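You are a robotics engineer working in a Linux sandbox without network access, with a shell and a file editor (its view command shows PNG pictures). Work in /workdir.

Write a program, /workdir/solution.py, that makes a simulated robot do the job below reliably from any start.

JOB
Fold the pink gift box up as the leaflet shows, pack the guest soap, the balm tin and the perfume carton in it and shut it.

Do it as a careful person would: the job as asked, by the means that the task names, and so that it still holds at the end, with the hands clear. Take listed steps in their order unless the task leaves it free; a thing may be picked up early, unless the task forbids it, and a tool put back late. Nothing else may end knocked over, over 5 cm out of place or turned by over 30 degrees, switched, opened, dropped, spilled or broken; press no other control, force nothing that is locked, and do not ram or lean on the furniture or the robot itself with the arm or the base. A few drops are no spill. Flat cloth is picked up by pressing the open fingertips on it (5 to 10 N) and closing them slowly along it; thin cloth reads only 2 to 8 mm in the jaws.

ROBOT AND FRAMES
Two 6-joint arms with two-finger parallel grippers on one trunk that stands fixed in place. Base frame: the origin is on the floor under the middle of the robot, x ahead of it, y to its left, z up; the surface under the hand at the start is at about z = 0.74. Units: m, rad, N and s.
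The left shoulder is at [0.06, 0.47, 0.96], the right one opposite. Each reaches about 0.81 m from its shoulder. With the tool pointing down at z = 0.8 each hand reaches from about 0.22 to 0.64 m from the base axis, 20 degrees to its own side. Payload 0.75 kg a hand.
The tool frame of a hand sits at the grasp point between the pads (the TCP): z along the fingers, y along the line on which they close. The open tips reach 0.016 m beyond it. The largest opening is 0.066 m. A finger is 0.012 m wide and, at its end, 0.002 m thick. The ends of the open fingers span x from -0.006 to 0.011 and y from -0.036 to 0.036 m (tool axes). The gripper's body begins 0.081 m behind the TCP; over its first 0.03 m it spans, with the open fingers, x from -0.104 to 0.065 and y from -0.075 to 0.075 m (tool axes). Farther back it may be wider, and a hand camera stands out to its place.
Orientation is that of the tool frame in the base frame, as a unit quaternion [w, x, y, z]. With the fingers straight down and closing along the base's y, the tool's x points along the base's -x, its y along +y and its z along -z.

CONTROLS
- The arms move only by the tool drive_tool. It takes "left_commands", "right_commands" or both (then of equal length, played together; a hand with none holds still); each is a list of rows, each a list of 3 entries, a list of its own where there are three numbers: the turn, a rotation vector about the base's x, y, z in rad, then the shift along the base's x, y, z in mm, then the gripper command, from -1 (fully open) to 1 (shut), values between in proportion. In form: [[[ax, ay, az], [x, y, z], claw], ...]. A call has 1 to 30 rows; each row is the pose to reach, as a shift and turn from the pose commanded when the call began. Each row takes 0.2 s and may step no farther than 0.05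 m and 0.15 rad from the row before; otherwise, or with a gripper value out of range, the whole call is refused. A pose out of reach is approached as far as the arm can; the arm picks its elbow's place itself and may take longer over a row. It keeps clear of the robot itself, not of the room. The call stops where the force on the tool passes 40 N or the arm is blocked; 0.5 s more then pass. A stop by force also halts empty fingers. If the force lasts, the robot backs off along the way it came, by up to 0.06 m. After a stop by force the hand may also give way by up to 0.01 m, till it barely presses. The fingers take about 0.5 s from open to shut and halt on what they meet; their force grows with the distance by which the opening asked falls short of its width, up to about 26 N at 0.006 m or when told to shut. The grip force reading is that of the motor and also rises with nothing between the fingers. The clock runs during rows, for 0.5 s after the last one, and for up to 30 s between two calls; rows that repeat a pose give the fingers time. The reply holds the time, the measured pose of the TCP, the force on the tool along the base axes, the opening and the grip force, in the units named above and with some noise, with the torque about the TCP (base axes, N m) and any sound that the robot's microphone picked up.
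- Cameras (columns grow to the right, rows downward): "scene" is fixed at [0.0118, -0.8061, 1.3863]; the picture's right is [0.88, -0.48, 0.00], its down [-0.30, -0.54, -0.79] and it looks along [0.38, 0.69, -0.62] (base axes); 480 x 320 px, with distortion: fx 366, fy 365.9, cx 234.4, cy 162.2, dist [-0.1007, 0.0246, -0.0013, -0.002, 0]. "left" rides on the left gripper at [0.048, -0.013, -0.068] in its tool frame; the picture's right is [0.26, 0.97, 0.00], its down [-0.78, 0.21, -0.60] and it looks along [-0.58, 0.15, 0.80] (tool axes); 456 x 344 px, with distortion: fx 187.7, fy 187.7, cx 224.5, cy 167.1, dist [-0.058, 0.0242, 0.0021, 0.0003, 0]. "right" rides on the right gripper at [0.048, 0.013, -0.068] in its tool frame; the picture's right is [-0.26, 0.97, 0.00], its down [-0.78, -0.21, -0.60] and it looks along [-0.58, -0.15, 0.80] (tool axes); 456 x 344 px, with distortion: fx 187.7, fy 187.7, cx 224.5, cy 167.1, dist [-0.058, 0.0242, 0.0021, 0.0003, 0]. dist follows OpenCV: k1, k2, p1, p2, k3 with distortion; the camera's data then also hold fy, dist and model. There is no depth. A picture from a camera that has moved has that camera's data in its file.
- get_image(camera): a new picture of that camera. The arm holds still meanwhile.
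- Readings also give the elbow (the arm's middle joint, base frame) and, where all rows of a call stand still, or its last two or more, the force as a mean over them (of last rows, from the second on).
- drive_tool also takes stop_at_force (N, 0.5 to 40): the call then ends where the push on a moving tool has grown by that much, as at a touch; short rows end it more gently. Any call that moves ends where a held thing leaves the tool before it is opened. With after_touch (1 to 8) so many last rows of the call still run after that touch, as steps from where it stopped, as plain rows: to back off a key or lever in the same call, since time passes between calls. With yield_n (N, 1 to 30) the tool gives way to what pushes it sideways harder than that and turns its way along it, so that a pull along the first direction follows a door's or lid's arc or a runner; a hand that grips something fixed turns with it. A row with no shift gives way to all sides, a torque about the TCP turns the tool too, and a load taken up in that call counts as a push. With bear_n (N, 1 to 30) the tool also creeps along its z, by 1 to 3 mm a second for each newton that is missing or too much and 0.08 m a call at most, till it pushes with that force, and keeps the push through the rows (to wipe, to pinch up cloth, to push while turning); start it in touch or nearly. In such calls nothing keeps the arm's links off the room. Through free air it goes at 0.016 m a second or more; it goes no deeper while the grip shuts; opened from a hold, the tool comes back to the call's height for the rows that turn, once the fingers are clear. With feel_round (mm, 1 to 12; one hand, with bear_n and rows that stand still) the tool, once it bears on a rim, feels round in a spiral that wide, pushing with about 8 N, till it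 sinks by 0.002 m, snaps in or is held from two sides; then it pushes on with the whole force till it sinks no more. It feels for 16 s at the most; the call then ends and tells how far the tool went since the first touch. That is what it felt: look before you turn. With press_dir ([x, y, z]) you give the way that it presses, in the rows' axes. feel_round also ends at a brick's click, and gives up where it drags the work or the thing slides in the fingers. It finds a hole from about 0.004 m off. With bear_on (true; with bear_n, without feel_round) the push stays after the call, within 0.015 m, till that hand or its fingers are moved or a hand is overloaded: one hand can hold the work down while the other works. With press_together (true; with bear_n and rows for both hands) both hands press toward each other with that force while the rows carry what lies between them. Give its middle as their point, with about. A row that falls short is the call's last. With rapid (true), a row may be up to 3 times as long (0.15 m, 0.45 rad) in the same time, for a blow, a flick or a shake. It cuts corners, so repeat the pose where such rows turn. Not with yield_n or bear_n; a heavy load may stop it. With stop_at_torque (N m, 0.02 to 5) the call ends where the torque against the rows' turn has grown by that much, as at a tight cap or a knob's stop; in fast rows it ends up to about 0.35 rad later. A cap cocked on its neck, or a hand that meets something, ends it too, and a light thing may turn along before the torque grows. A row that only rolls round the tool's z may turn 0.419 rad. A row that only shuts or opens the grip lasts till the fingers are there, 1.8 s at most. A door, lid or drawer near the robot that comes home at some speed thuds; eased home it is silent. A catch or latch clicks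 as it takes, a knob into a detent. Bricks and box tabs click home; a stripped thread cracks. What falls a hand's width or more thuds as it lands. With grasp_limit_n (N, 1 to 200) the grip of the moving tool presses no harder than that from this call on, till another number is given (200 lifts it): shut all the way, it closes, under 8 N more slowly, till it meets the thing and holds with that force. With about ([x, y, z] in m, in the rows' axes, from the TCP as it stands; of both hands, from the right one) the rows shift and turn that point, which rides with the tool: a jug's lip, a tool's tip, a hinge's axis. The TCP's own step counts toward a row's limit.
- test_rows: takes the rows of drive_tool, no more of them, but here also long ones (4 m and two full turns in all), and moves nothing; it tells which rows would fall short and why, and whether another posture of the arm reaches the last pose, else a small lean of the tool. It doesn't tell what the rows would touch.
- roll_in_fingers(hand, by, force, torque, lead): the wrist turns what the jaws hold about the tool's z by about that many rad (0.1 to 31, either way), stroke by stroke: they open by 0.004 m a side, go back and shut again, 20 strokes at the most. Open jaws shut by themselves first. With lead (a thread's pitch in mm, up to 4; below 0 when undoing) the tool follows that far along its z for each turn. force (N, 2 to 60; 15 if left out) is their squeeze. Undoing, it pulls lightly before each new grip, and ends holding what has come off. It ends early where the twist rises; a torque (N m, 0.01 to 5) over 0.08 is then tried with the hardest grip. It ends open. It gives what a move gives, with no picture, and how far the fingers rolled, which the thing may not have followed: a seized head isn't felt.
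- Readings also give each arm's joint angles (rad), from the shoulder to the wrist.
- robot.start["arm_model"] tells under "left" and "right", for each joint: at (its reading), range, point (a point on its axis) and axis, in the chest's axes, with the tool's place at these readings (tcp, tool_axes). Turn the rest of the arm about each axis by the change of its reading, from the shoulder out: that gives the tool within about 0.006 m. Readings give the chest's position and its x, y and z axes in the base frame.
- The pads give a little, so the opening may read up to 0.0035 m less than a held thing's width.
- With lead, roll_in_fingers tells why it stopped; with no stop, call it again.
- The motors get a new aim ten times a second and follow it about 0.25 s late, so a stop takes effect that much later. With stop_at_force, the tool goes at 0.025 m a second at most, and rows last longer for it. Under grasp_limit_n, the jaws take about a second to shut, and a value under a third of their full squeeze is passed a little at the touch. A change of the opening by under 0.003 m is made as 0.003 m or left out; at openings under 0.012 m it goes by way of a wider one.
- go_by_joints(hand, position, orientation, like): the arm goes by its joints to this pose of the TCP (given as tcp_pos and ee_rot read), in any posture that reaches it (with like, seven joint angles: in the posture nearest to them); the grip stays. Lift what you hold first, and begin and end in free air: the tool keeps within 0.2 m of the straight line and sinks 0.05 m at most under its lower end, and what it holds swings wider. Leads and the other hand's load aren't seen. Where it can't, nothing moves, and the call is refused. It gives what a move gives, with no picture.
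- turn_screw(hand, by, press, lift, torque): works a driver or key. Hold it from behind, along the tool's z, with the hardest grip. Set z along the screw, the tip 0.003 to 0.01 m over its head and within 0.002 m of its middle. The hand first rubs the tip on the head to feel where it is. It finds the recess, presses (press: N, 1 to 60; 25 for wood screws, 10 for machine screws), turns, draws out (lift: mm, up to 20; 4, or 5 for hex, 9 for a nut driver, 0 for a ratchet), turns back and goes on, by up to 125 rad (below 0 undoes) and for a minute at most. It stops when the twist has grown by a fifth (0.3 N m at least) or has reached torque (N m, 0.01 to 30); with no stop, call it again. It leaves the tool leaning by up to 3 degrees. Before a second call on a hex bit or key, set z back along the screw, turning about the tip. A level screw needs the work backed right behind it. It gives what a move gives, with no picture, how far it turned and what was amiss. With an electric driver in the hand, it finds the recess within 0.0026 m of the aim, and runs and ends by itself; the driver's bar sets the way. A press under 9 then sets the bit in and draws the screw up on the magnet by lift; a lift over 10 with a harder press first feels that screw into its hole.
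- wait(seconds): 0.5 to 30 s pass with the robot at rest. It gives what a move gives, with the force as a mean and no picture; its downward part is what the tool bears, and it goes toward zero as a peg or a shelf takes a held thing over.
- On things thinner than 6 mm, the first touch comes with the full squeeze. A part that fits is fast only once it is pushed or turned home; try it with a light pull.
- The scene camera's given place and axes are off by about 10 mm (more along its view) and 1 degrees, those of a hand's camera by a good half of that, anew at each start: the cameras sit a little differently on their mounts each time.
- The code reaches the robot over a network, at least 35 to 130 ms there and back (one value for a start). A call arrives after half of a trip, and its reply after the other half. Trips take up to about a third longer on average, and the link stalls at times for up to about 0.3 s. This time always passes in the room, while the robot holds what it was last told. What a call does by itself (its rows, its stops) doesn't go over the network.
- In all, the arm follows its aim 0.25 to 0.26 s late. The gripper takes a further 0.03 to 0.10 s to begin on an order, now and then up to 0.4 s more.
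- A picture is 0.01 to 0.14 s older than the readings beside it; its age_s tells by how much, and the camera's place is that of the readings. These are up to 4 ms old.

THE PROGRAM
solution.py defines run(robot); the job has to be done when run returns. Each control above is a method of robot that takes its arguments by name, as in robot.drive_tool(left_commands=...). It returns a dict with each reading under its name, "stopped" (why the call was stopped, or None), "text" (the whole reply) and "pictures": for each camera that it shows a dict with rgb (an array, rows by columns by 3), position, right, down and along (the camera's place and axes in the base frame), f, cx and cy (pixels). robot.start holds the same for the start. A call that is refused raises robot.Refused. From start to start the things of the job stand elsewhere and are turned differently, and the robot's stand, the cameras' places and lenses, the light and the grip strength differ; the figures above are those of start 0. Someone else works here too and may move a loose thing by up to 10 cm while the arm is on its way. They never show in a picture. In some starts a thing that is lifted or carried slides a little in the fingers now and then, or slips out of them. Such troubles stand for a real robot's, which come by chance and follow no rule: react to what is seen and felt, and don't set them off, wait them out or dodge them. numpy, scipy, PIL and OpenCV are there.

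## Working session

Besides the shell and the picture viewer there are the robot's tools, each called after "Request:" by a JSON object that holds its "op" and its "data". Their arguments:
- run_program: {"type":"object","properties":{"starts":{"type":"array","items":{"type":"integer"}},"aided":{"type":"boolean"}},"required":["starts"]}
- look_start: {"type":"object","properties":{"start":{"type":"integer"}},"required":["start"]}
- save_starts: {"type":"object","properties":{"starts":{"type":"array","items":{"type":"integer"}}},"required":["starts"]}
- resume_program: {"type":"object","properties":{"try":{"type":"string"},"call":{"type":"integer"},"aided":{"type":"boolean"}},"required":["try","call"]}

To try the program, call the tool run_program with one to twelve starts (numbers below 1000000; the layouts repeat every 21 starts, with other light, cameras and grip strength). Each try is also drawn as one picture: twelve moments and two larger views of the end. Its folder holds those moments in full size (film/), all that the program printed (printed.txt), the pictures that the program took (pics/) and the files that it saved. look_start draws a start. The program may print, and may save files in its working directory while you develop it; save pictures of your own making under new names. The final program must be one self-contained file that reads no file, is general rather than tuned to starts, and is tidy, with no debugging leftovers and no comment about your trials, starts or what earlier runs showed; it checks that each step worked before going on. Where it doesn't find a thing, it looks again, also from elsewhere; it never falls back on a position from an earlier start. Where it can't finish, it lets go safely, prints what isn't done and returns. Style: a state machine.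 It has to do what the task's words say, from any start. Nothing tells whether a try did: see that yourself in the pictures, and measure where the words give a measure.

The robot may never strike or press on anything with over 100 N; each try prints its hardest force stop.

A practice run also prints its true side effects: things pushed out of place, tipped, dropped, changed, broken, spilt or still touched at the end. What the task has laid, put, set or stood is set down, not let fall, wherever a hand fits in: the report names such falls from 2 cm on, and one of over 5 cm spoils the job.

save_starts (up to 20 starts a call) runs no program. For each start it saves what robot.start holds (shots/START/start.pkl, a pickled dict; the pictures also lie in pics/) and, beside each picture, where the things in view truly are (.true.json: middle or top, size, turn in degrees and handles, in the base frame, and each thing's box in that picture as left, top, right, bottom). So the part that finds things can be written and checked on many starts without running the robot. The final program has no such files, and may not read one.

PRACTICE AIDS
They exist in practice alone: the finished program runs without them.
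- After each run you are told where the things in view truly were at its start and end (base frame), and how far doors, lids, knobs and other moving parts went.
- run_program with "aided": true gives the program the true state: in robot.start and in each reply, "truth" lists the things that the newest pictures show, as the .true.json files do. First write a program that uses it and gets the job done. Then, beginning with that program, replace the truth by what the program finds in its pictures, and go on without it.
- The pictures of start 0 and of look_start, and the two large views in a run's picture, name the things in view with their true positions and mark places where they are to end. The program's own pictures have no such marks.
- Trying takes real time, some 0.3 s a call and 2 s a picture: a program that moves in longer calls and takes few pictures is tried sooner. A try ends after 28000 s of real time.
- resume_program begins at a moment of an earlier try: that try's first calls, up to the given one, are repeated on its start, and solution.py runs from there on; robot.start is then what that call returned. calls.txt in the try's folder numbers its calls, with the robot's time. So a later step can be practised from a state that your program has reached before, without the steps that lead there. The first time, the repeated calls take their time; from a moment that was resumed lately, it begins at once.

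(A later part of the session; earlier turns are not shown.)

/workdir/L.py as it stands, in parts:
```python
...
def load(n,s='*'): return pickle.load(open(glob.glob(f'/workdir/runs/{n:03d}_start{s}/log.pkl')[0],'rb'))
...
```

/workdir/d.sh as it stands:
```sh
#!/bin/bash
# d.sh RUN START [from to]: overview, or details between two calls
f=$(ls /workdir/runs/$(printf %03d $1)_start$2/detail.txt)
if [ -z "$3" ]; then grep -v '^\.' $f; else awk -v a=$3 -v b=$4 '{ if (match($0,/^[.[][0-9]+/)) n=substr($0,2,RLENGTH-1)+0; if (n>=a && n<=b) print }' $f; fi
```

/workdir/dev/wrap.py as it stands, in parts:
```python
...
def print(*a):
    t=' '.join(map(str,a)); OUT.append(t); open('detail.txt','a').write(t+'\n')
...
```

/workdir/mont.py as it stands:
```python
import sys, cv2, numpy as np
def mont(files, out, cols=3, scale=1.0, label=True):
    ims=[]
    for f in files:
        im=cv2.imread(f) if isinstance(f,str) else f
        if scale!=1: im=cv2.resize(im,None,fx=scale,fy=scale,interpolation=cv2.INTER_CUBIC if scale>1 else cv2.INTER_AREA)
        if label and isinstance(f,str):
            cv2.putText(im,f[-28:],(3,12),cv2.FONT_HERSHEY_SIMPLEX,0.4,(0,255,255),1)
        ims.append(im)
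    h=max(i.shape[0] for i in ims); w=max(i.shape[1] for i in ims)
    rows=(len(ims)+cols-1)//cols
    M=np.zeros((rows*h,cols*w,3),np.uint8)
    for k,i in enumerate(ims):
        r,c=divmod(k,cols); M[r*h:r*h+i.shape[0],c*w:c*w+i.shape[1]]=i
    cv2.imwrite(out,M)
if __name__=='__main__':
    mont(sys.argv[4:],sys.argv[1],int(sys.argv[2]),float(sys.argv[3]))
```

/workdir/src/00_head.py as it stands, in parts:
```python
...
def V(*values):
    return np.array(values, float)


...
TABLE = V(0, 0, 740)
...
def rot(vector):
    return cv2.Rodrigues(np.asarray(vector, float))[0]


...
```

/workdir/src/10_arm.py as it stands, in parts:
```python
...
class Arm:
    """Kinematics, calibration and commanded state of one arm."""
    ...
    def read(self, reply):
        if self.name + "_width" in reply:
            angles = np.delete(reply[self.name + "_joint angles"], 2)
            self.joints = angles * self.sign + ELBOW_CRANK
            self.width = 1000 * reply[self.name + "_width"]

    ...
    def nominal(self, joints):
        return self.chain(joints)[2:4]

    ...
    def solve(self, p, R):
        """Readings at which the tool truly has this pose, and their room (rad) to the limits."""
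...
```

```bash
cd /workdir; ./d.sh 53 4 109 128 | grep -v hover; ./d.sh 53 4 146 152| grep -v hover;  ./d.sh 53 4 159 184| grep -v 'hover\|let_go\|rest\|look\|1548'; ./d.sh 53 13 102 121| grep -v 'hover\|let_go\|rest\|look';  ./d.sh 53 2 354 392| grep -v 'hover\|let_go\|rest\|look'
```

```text
[109] 176.7 sides
.111 lever:1551 r[107.3 2. 2.6] e[-0.3 -0.5 0.9] w54.4 | @=(324,-22,-88)
.112 lever:1552 r[104.5 2.2 2.7] e[0.4 -0.3 0.8] w46.0 | @=(324,-23,-88)
.113 lever:1553 r[104.5 2.2 2.7] e[0.4 -0.3 0.8] w46.0 | @=(325,-23,-88)
.114 lever:1554 r[98.6 1.8 9.8] e[-4. -0.7 -1.6] w33.6 | @=(324,-24,-88) s+=6
.115 lever:1557 r[106.4 4.9 26.7] e[-1.2 2.4 1.8] w54.8 | @=(325,-25,-88)
.116 lever:1551 r[103.7 2.9 3.1] e[0. 0.4 1.4] w62.6 |
.117 lever:1552 r[100.6 3.3 2.8] e[0.4 0.8 0.9] w54.8 | @=(326,-23,-87)
.118 lever:1553 r[100.6 3.3 2.8] e[0.4 0.8 0.9] w54.8 |
.119 lever:1554 r[95.3 4.1 16.2] e[-1.9 1.6 0.7] w51.0 | s+=43
.120 lever:1557 r[102.8 4.5 25.8] e[-0.8 2. 0.6] w62.6 | @=(326,-21,-88) s+=15
.121 look:1323 r[118.4 -76.3 176.3] e[-1.1 0.2 3.4] w65.9 l[-69. -71. 172.8] e[-0.1 -1.3 -0.2] w65.9 |
  LOOK err[0.6 1.6 0.5] mis 0.000 s+ 16/15 |
.126 pin:1315 l[-42.5 1.4 3.6] e[-0.5 -1.1 -0.4] w0.0 | @=(326,-22,-88)
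.127 swing:1563 r[114.4 3.1 36.6] e[-2.3 0.6 0.9] w60.1 |
   STOP stopped in row 8 (right hand): the force on the tool passed its limit at 44 N (the readings are from after the ['swing:1565', 'work:1275', 'go:1271', 'move:1865']
.128 swing:1565 r[107.7 8.7 22.2] e[-0. 0. 0.] w59.8 |
Trouble at 'sides': stopped in row 8 (right hand): the force on the tool passed its limit at 44 N (the readings are from after the stop); the commanded pose is now the measured one
[146] 263.7 sides
.148 lever:1551 l[-104.5 3.1 4.8] e[3.2 0.6 3.1] w54.0 |
.149 lever:1552 l[-102.8 4.7 5.1] e[1.3 2.2 3.2] w44.3 |
.150 lever:1553 l[-115.6 5.2 4. ] e[-11.5 2.7 2.2] w12.8 | @=(327,-24,-87)
.151 lever:1554 l[-109.5 6.9 5.1] e[-6.9 4.4 -6.3] w0.0 | @=(328,-26,-87)
.152 lever:1557 l[-102.4 8.1 34.7] e[5.2 5.6 9.7] w54.4 | @=(331,-47,-87)
Trouble at 'sides': the edge of the ('side', -1) slipped off the finger
[159] 297.8 sides
.161 lever:1551 l[-105. 3.1 4.9] e[2.6 0.6 3.2] w54.0 |
.162 lever:1552 l[-102.2 4.9 5.2] e[1.9 2.4 3.4] w44.9 |
.163 lever:1553 l[-114.9 6. 4.3] e[-10.8 3.5 2.5] w15.5 | @=(332,-49,-87)
.164 lever:1554 l[-107.2 6.1 4.5] e[-4.5 3.6 -6.9] w0.0 | @=(333,-48,-87)
.165 lever:1557 l[-102.8 6.9 32.3] e[4.8 4.4 7.3] w54.4 | @=(338,-68,-86)
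Trouble at 'sides': the edge of the ('side', -1) slipped off the finger
[166] 317.3 recover
  LOOK err[0.3 2.6 0.1] mis 0.000 s- -0/-0 |
[172] 330.9 sides
.174 lever:1551 l[-104.8 4.3 5.7] e[2.9 1.8 4. ] w54.0 |
.175 lever:1552 l[-104.1 3.1 2.8] e[0. 0.6 0.9] w45.4 | @=(338,-70,-86)
.176 lever:1553 l[-103.7 2.5 2.8] e[0.5 0. 0.9] w43.7 |
.177 lever:1554 l[-101.2 3.5 11.7] e[1.4 1. 0.3] w42.6 | s-=24
.178 lever:1557 l[-103.1 6.2 30.3] e[4.5 3.7 5.4] w54.6 | @=(338,-71,-86) s-=7
.179 lever:1551 l[-101.4 4.9 4.6] e[2.2 2.4 2.8] w62.4 |
.180 lever:1552 l[-100.1 3.8 2.4] e[-0. 1.3 0.5] w54.2 |
.181 lever:1553 l[-99.3 3.1 2.6] e[0.8 0.6 0.8] w50.8 | @=(337,-70,-86)
.182 lever:1554 l[-95.9 3.4 13.2] e[2.2 0.9 -0.5] w48.3 | s-=38
.183 lever:1557 l[-100.7 5.7 29.7] e[2.9 3.2 4.4] w62.2 | @=(338,-73,-86) s-=16
  LOOK err[0.7 2.7 0.5] mis 0.000 s- 15/16 |
[102] 167.1 sides
.104 lever:1551 r[106.4 1.7 0.6] e[-1.2 -0.8 -1.1] w53.4 | @=(400,3,-91)
.105 lever:1552 r[103.6 1.9 1. ] e[-0.5 -0.6 -0.9] w45.1 | @=(400,3,-90)
.106 lever:1553 r[104. 2.3 1. ] e[-0.2 -0.2 -0.9] w44.8 |
.107 lever:1554 r[96. 0.9 7.2] e[-6.6 -1.6 -4.3] w23.4 | @=(399,-1,-91)
.108 lever:1557 r[109.4 4.6 24.2] e[1.8 2.1 -0.8] w54.1 | @=(399,-1,-90)
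Trouble at 'sides': the edge of the ('side', 1) slipped off the finger
[109] 187.9 recover
  LOOK err[-10.1   1.   -0. ] mis 0.000 s+ -1/0 |
[115] 201.2 sides
.117 lever:1551 r[107.2 1.6 1.2] e[-0.4 -0.9 -0.5] w53.8 | @=(399,0,-90)
.118 lever:1552 r[104.9 1.9 0.9] e[0.8 -0.6 -1. ] w46.1 | @=(399,-1,-90)
.119 lever:1553 r[105.5 1.3 0.8] e[1.4 -1.2 -1. ] w45.8 | @=(400,-1,-90)
.120 lever:1554 r[99.7 1.5 8.2] e[-3. -1. -3.2] w33.6 | @=(399,-2,-90) s+=4
.121 lever:1557 r[108.2 6. 24.1] e[0.6 3.5 -0.9] w54.4 | @=(400,-2,-89)
[354] 762.0 turn
[354] 762.0 flap
.356 lever:1551 l[2.2 217.4 1.6] e[-0.3 0. -0.1] w44.5 |
.357 lever:1552 l[3. 215. 2.4] e[0.5 1.2 0.5] w37.0 |
.358 lever:1553 l[2.7 214.9 2.4] e[0.2 1.1 0.5] w36.7 |
.359 lever:1554 l[-0.6 205.7 3.6] e[-3.1 -7. -6.3] w0.0 | @=(393,-12,0)
.360 lever:1557 l[3.6 217.9 25.5] e[1.1 0.6 0.8] w44.9 | @=(396,-17,0)
Trouble at 'flap': the edge of the flap slipped off the finger
[361] 783.1 recover
  LOOK err[5.2 7.8 0.3] mis 0.000 flap 4/1 s+ 93/88 w+ 95/91 w- 95/91 |
[367] 796.5 flap
.369 lever:1551 l[3.7 216.8 2.3] e[1.2 -0.5 0.7] w45.0 |
.370 lever:1552 l[2.9 214.6 1.8] e[0.4 0.8 -0.1] w37.4 | @=(396,-16,0)
.371 lever:1553 l[2.7 214.4 1.8] e[0.2 0.6 -0.1] w37.2 |
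.372 lever:1554 l[3. 206.3 6.8] e[0.5 -6.4 -3.1] w17.1 | @=(396,-14,0)
.373 lever:1557 l[4.9 216.3 25.7] e[2.4 -1. 1. ] w45.4 | @=(397,-13,0)
Trouble at 'flap': the edge of the flap slipped off the finger
[374] 815.9 recover
  LOOK err[6.  7.3 0.8] mis 0.000 flap 5/1 s+ 93/88 w+ 95/91 w- 95/91 |
[380] 829.3 flap
.382 lever:1551 l[3.1 216.6 1.9] e[0.6 -0.7 0.3] w45.0 |
.383 lever:1552 l[3. 214.3 2.2] e[0.5 0.5 0.4] w38.5 | @=(398,-12,0)
.384 lever:1553 l[3.4 214.8 2.2] e[0.9 1. 0.4] w38.5 |
.385 lever:1554 l[4.1 213. 10.2] e[1.6 0.4 0.3] w37.0 | flap=28
.386 lever:1557 l[3.8 216.2 25.6] e[1.3 -1. 0.9] w45.0 | flap=9
.387 lever:1551 l[2.2 212.8 2.4] e[-0.3 -0.6 0.7] w52.6 | @=(398,-13,0)
.388 lever:1552 l[3. 211.4 2. ] e[0.5 1.5 0.2] w44.4 | @=(398,-12,0)
.389 lever:1553 l[2.6 210.9 2.1] e[0.1 1.1 0.2] w44.2 |
.390 lever:1554 l[2.9 207.2 12.4] e[0.4 -0.2 -1.2] w40.4 | flap=49
.391 lever:1557 l[4.7 213.4 26.6] e[2.2 0.1 1.7] w53.2 | @=(399,-15,0) flap=19
  LOOK err[4.8 7.8 0.8] mis 0.000 flap 21/19 s+ 93/88 w+ 95/91 w- 95/91 |
```

```bash
cd /workdir && cat > lag.py <<'E'
from L import *
def data(L,h):
    a=Arm(h,L[0]['r']); p,R=a.nominal(a.joints); out=[]; dirn=np.zeros(6)
    for i,l in enumerate(L[1:],1):
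        q0=a.joints.copy(); a.read(l['r']); k=l['k']
        if l['tool']=='go_by_joints' and k['hand']==h:
            w,x,y,z=k['orientation']; p,R=1000*V(*k['position'])-TABLE,Rotation.from_quat([x,y,z,w]).as_matrix()
        if l['tool']=='drive_tool' and h+'_commands' in k:
            Q=[a.solve(p,R)[0]]+[a.solve(p+V(*r[1]),rot(r[0])@R)[0] for r in k[h+'_commands']]; r=k[h+'_commands'][-1]; p,R=p+V(*r[1]),rot(r[0])@R
            if l['r']['stopped']: p,R=a.nominal(a.joints); continue
            d=np.diff(Q,axis=0); last=d[np.abs(d).max(1)>1e-4]
            if len(last)>=3 and p[2]>60: out.append((i,np.where((last[-3:]>1e-3).all(0),1,np.where((last[-3:]<-1e-3).all(0),-1,0)),(Q[-1]-a.joints)*1000,a.joints,last[-1]*1000))
        elif l['tool']=='drive_tool' and 'force' in (l['r']['stopped'] or ''): p,R=a.nominal(a.joints)
    return out
if __name__=='__main__':
  for n,s in((46,7),(53,4),(53,13),(53,17),(53,2)):
    L=load(n,s)
    for h in('right','left'):
        D=data(L,h); S=np.array([d[1] for d in D]); E=np.array([d[2] for d in D])
        print(s,h[0],len(D),' | '.join(' '.join(f'{np.median(E[S[:,j]==k,j]):5.1f}±{E[S[:,j]==k,j].std():3.1f}' for k in(-1,1)) for j in range(6)))
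E
python3 lag.py 2>/dev/null
```

```text
7 r 27  -2.1±1.2   1.8±1.2 | -28.2±8.4  -4.4±1.7 | -15.1±2.8   0.1±1.9 |  -4.4±2.3   7.7±4.4 |  -3.4±2.2   2.8±3.3 |  -1.4±4.4   5.2±3.8
7 l 25  -1.9±1.0   1.9±1.3 | -23.0±9.5  -2.8±2.1 | -15.7±2.6   2.3±3.4 |  -4.4±4.3   3.7±3.7 |  -6.6±4.3   2.5±3.0 |  -3.9±4.9   1.4±4.6
4 r 92  -0.6±3.7   4.8±7.9 | -22.0±8.7  -0.8±4.7 | -13.1±9.4   3.6±6.8 |  -1.4±6.0  10.8±5.3 |  -7.3±7.1   0.7±6.9 |  -2.8±6.4   4.0±7.9
4 l 121  -3.0±3.2   1.1±3.0 | -32.1±9.8  -5.1±7.2 |   4.7±16.1  20.7±13.3 |  -4.3±8.2   4.5±9.3 | -10.4±12.7  -8.7±12.9 |  -7.0±10.4   0.7±7.2
13 r 97  -4.2±6.6   2.5±9.1 | -30.0±9.4  -5.6±4.7 | -14.5±5.8  -0.8±5.1 |  -0.5±5.6   8.0±4.8 |  -3.5±3.8   4.3±4.8 |  -3.7±7.3   1.6±6.9
13 l 113  -4.1±2.8   1.7±4.0 | -32.4±9.2  -5.2±5.0 | -15.2±5.7   1.8±4.8 |  -5.0±4.8   1.6±3.9 |  -4.3±4.8   3.3±5.2 |  -2.5±6.0   2.2±5.9
17 r 33  -2.1±1.7   3.6±3.0 | -19.4±7.0  -3.8±2.7 | -13.2±5.1  -2.2±2.7 |  -3.1±3.1   7.5±1.3 |  -3.7±4.2   3.6±2.9 |  -2.4±4.1   3.9±4.7
17 l 29  -2.2±2.4   2.1±3.2 | -16.2±7.1  -3.7±3.0 | -17.2±3.9  -1.0±3.4 |  -5.7±3.6   3.5±2.1 |  -6.0±2.6   3.9±4.3 |  -0.2±3.0   0.6±3.1
2 r 92  -2.9±5.2   2.9±8.0 | -29.4±7.9  -4.9±3.9 | -15.5±5.4   0.9±3.3 |  -2.2±3.6  10.1±4.0 |  -3.5±3.5   1.9±5.1 |  -4.5±3.8   3.7±4.6
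2 l 105  -2.1±8.5   2.7±1.9 | -29.6±7.3  -5.8±2.4 | -13.1±4.2   2.9±2.7 |  -8.2±4.3   0.3±5.1 |  -5.5±3.1   0.7±3.4 |  -3.1±5.0   4.3±3.9
```

```bash
cd /workdir && cat > t.py <<'E'
from lag import *
L=load(53,4); D=data(L,'left')
print([(d[0],int(d[2][2])) for d in D][20:50])
for i in (126,127,128,129,130): print(i,L[i]['r'].get('left_tcp_pos'),L[i]['r'].get('left_wrist_force'),list(L[i]['k']))
E
python3 t.py; ./d.sh 53 4 289 314 | grep -v 'hover\|rest\|look'; ./d.sh 53 13 284 308 | grep -v 'hover\|rest\|look\|land'; ./d.sh 53 2 260 286 | grep -v 'hover\|rest\|look\|land'
```

```text
[(91, 1), (93, -23), (95, -44), (97, -3), (99, -2), (101, -2), (103, 4), (105, -14), (106, -12), (124, -15), (130, 7), (132, 12), (133, 6), (136, 0), (143, 17), (146, -10), (152, -5), (153, 6), (155, 18), (156, 0), (159, 0), (165, 1), (166, 3), (168, 15), (169, -5), (172, -4), (178, 0), (183, -7), (184, 16), (193, 12)]
126 [0.3273, 0.0307, 0.7583] [1.0, 0.1, 21.5] ['left_commands']
127 [0.3273, 0.0308, 0.7583] [0.0, 0.5, 21.9] ['right_commands', 'grasp_limit_n']
128 [0.3272, 0.0307, 0.7585] [-1.5, 1.8, 3.8] ['right_commands']
129 [0.3272, 0.0307, 0.7586] [0.1, 0.7, 2.9] ['right_commands']
130 [0.3286, 0.0687, 0.8345] [4.0, -5.4, -5.7] ['left_commands']
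.289 roll:1658 r[8. -114.5 40.9] e[5.5 -0.7 5.6] w65.9 |
.290 roll:1659 r[7. -55.8 55.2] e[4.5 0.3 4.5] w65.9 | @=(388,-10,0) front=54 s-=67 fe-=72
.291 draw:1639 l[66.4 12.1 9. ] e[2.2 2.5 0.6] w42.0 | @=(387,-7,-1) s+=92 fe+=89
.292 roll:1663 r[1.1 -35.8 66.4] e[-1.4 6.7 8. ] w65.9 | @=(386,-6,-2) front=88 top=57 fe-=107
.293 roll:1664 r[-1.4 -41.3 53.2] e[-3.9 6.3 6.3] w39.5 | @=(385,-4,-2) top=55 s-=69 fe-=105
.294 roll:1665 r[-3. -41.8 42. ] e[-5.5 3.9 -0.4] w35.5 | front=81 top=75 inner=5 s-=75 fe-=109
.295 leave:1642 l[78.4 6.7 83.4] e[3.8 -2.8 2.9] w59.8 | @=(383,1,-2) front=78 top=77 s+=84 fe+=87 fe-=104
.296 land:1635 l[-75. 3.8 88.1] e[2.6 -5.7 7.3] w65.9 |
.297 land:1636 l[-77.6 9.3 11.2] e[-0. -0.2 1.4] w65.7 |
.298 roll:1668 r[-4.3 -38.5 50.5] e[-6.8 8.8 4.5] w38.6 | front=82 top=60 s+=77 fe+=92 fe-=95
.299 draw:1639 l[-71.7 8.1 10.3] e[-7.5 -1.5 1.9] w42.4 | @=(383,2,-2) s-=92 fe-=89
.300 roll:1670 r[-2.6 -37.3 36.1] e[-5.1 5.1 0.8] w34.7 | @=(383,1,-2) front=78 top=97 inner=8 s+=91 fe+=100
.301 leave:1642 l[-70.8 4.4 87.5] e[3.8 -5.1 7. ] w60.1 | @=(391,-1,-2) inner=10 s-=90
.303 roll:1675 r[1.2 -38.7 35.7] e[-1.3 4.2 5.9] w32.8 | top=92 inner=18
.304 roll:1675 r[1.5 -37.8 36.1] e[-1. 6.7 11.1] w31.5 | top=88 inner=26
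.305 roll:1675 r[1.4 -38.1 32.1] e[-1.1 9.5 10.6] w22.3 | front=87 top=49 inner=87 s-=84 fe+=98
   STOP stopped in row 2 (right hand): the held thing left the tool; the commanded pose is now the measured one ['roll:1675', 'work:1275', 'go:1271', 'move:1865']
.307 roll:1675 r[2.9 -56.3 13.1] e[0.4 -6. -6. ] w14.5 | @=(391,-18,0) front=89 top=77 inner=91 s+=88 s-=88 fe+=89
[308] 662.3 lock
.308 lock:1682 r[4.2 -50.9 13. ] e[1.7 -0.9 -0. ] w8.2 | @=(393,-8,0) top=72 inner=108
.309 lock:1689 r[4.5 -49.5 13.8] e[2. 0.5 1.8] w8.2 |
.310 lock:1690 r[2.3 -49.9 87.1] e[-0.2 0.1 -2.9] w30.4 | top=70
  LOOK err[0.9 1.9 0.3] mis 0.000 front 90/90 top 80/70 inner 98/108 s+ 92/88 s- 85/88 |
[314] 671.3 clear
[314] 671.3 turn
.284 draw:1639 l[67.2 12.2 9.3] e[3. 2.6 0.9] w41.9 | @=(406,11,0) s+=92 fe+=88
.285 roll:1663 r[-2.9 -37.8 55.9] e[-5.4 4.7 -2.5] w65.9 | front=90 top=60 fe+=90 fe-=111
.286 roll:1664 r[-4.9 -42.6 46.7] e[-7.4 5. -0.3] w39.7 | @=(405,14,-1) fe-=109
.287 roll:1665 r[-5.7 -42. 36.4] e[-8.2 3.7 -5.9] w34.9 | front=86 top=79 inner=5 s-=81 fe-=118
.288 leave:1642 l[74.8 10.4 76.7] e[0.2 0.8 -3.8] w60.5 | @=(404,15,-1) s+=87
.291 roll:1668 r[-6.7 -41.1 45.3] e[-9.2 6.1 -0.7] w38.4 | front=88 top=64 s+=82 s-=77 fe+=97 fe-=106
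.292 draw:1639 l[-67. 11.5 9.4] e[-2.9 1.9 1. ] w43.2 | s-=92 fe-=90
.293 roll:1670 r[-5.3 -38.1 31. ] e[-7.8 4.2 -4.3] w35.5 | front=90 top=74 inner=36 s+=87
.294 leave:1642 l[-72. 11. 78.7] e[2.6 1.4 -1.8] w60.2 | @=(410,11,-1) front=87 top=95 inner=23 s+=90 s-=90 fe+=89
.296 roll:1675 r[-5.1 -44.8 18.4] e[-7.6 -1.9 -11.4] w33.0 | @=(410,7,-1) top=98 inner=34
.297 roll:1675 r[-4.8 -46.3 13.8] e[-7.3 -1.8 -11.2] w28.8 | inner=46
.298 roll:1675 r[-4.4 -48.5 9.7] e[-6.9 -1. -11.8] w22.4 | @=(409,8,0) inner=59
.299 roll:1675 r[-4.1 -48.6 8.9] e[-6.6 1.7 -10.2] w21.8 |
[300] 657.9 lock
.300 lock:1682 r[0.2 -47.4 14.6] e[-2.3 2.6 1.6] w21.4 | @=(412,9,2) tilt=3 back=3
.301 lock:1687 r[-0.7 -49.9 2.6] e[-3.2 0.1 -3.4] w25.0 | @=(412,5,2) tilt=0 back=0
.302 lock:1688 r[2.5 -48.5 5.8] e[0. 1.5 -0.2] w8.3 | @=(415,15,2) front=90 top=73 inner=107 s+=88 s-=88
.303 lock:1689 r[-2.4 -53.5 2.6] e[-4.9 -3.5 -9.4] w8.3 | @=(410,9,3) top=75 inner=105
   heard click, click
.304 lock:1690 r[1.9 -50.1 86.1] e[-0.6 -0.1 -3.9] w30.4 | top=81 inner=98
  LOOK err[-9.2  0.9 -0.6] mis 0.000 front 90/89 top 79/81 inner 98/98 s+ 92/88 s- 85/88 |
[308] 670.9 clear
[308] 670.9 turn
.260 draw:1639 l[66.9 12.6 9.7] e[2.8 3.1 1.3] w41.7 | @=(401,-2,-1) front=53 s+=92 fe+=89
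.261 roll:1663 r[-3. -38.3 56.7] e[-5.5 4.2 -1.7] w66.0 | @=(400,-2,-1) front=88 top=63 fe-=109
.262 roll:1664 r[-5.8 -42.3 44.4] e[-8.3 5.3 -2.5] w39.8 | @=(400,0,-2) front=90 top=61
.263 roll:1665 r[-6.6 -41. 37.1] e[-9.1 4.8 -5.2] w35.8 | front=87 top=79 inner=3 s-=80 fe-=119
.264 leave:1642 l[73.5 10.4 76.5] e[-1.1 0.9 -4. ] w60.1 | @=(399,2,-2) top=81 s+=87
.267 roll:1668 r[-7.1 -40.7 43.5] e[-9.6 6.5 -2.6] w38.7 | @=(399,3,-1) front=88 top=66 inner=1 s+=84 s-=76 fe+=94 fe-=106
.268 draw:1639 l[-67.3 11.4 8.9] e[-3.2 1.8 0.5] w45.4 | s-=92 fe-=90
.269 roll:1670 r[-6.4 -39.4 26.7] e[-8.9 3. -8.7] w34.9 | front=86 top=95 inner=23 s+=89 fe+=89
.270 leave:1642 l[-74.4 9.9 79.4] e[0.2 0.4 -1.1] w59.8 | @=(405,-2,-2) top=97 s-=90
.272 roll:1675 r[-5.3 -43.3 19.2] e[-7.8 -0.4 -10.6] w32.5 | @=(405,-3,-2) front=88 inner=35
.273 roll:1675 r[-4.8 -46.7 13.1] e[-7.3 -2.1 -11.9] w28.5 | @=(404,-6,-2) inner=47
.274 roll:1675 r[-4.9 -49.2 10.3] e[-7.4 -1.6 -11.2] w22.1 | @=(404,-7,-1) inner=62
.275 roll:1675 r[-4.2 -49.1 9.3] e[-6.7 1.2 -9.8] w21.7 |
[276] 581.3 lock
.276 lock:1682 r[0.4 -47.7 13.6] e[-2.1 2.3 0.6] w21.6 | @=(408,-6,1) tilt=2 back=2
.277 lock:1687 r[0.4 -51.5 3.2] e[-2.1 -1.5 -2.8] w26.4 | @=(408,-11,1) tilt=0 inner=57 back=0
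.278 lock:1688 r[2.2 -49.5 3.8] e[-0.3 0.5 -2.2] w19.3 | @=(410,-6,1) top=83 inner=81
.279 lock:1687 r[0.8 -51.1 3.8] e[-1.7 -1.1 -2.2] w26.8 | @=(408,-11,1) top=87 inner=66
.280 lock:1688 r[2. -48.8 4.6] e[-0.5 1.2 -1.4] w8.5 | @=(410,0,1) front=90 top=72 inner=108 s-=88
.281 lock:1689 r[-1.8 -53.8 2.5] e[-4.3 -3.8 -9.5] w8.5 | @=(406,-4,1) top=74 inner=106
   heard click, click
.282 lock:1690 r[1.2 -50.4 87.5] e[-1.3 -0.4 -2.5] w29.7 | @=(406,-5,1) top=81 inner=98
  LOOK err[5.8 7.  0.5] mis 0.000 front 91/89 top 80/81 inner 98/98 s+ 92/88 s- 84/88 |
[286] 599.0 clear
[286] 599.0 turn
```

```bash
cd /workdir && ls && wc -l src/*.py
```

```text
L.py
__pycache__
at.py
ba.py
cal13.pkl
cal4.pkl
cal7.pkl
d.sh
dev
dry.py
fing.py
hid.py
lag.py
lay.py
lib.py
mk.sh
mont.py
outline.py
pics
rooms.pkl
rooms.py
runs
shots
sl.py
solution.py
src
start0
t.py
view
views.pkl
  105 src/00_head.py
  220 src/10_arm.py
  123 src/20_model.py
  384 src/30_vision.py
   58 src/40_plan.py
  166 src/45_poses.py
  143 src/47_stages.py
  601 src/50_job.py
 1800 total
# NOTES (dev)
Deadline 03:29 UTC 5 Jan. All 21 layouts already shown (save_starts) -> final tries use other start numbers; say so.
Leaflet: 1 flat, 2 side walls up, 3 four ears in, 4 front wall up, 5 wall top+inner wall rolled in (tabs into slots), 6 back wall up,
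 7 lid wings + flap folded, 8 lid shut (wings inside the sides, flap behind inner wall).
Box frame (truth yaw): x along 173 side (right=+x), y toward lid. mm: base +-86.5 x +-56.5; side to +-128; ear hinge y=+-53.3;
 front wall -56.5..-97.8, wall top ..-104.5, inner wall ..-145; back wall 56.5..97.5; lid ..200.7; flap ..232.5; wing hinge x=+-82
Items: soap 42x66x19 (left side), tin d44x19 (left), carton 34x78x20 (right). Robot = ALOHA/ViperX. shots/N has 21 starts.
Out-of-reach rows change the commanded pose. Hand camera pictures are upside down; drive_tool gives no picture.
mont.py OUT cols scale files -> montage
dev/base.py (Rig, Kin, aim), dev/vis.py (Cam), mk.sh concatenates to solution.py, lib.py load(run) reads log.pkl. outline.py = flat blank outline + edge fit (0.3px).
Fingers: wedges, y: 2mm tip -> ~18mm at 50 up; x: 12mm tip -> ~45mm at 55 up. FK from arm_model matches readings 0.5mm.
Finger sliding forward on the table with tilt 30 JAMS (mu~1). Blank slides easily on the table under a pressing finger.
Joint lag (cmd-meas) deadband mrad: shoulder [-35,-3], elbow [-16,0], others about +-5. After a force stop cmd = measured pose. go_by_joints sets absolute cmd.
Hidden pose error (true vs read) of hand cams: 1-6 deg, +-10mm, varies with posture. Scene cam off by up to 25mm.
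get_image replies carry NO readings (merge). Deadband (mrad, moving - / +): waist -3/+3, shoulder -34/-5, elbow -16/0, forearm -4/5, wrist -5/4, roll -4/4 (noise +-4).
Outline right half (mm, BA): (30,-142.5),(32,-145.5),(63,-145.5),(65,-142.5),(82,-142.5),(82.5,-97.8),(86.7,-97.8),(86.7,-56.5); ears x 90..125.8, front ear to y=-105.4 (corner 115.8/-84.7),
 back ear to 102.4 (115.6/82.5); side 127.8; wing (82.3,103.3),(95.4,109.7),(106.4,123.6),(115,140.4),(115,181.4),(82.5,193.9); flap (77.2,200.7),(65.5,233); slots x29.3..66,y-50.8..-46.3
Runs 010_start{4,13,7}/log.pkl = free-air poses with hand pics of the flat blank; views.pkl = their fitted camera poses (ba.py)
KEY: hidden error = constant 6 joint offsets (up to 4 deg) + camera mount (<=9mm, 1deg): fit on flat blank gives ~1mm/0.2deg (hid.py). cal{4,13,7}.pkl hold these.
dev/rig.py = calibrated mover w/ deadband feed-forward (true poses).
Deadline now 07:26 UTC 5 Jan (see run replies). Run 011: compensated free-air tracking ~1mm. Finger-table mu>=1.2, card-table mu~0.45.
Arm stiffness: radial 3-4 N/mm, vertical ~1, tangential (waist) 0.2 -> use force feed-forward dq=K^-1 J^T F. Side wall lifted by edge friction to 8deg then slipped (push too weak/sideways).
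```

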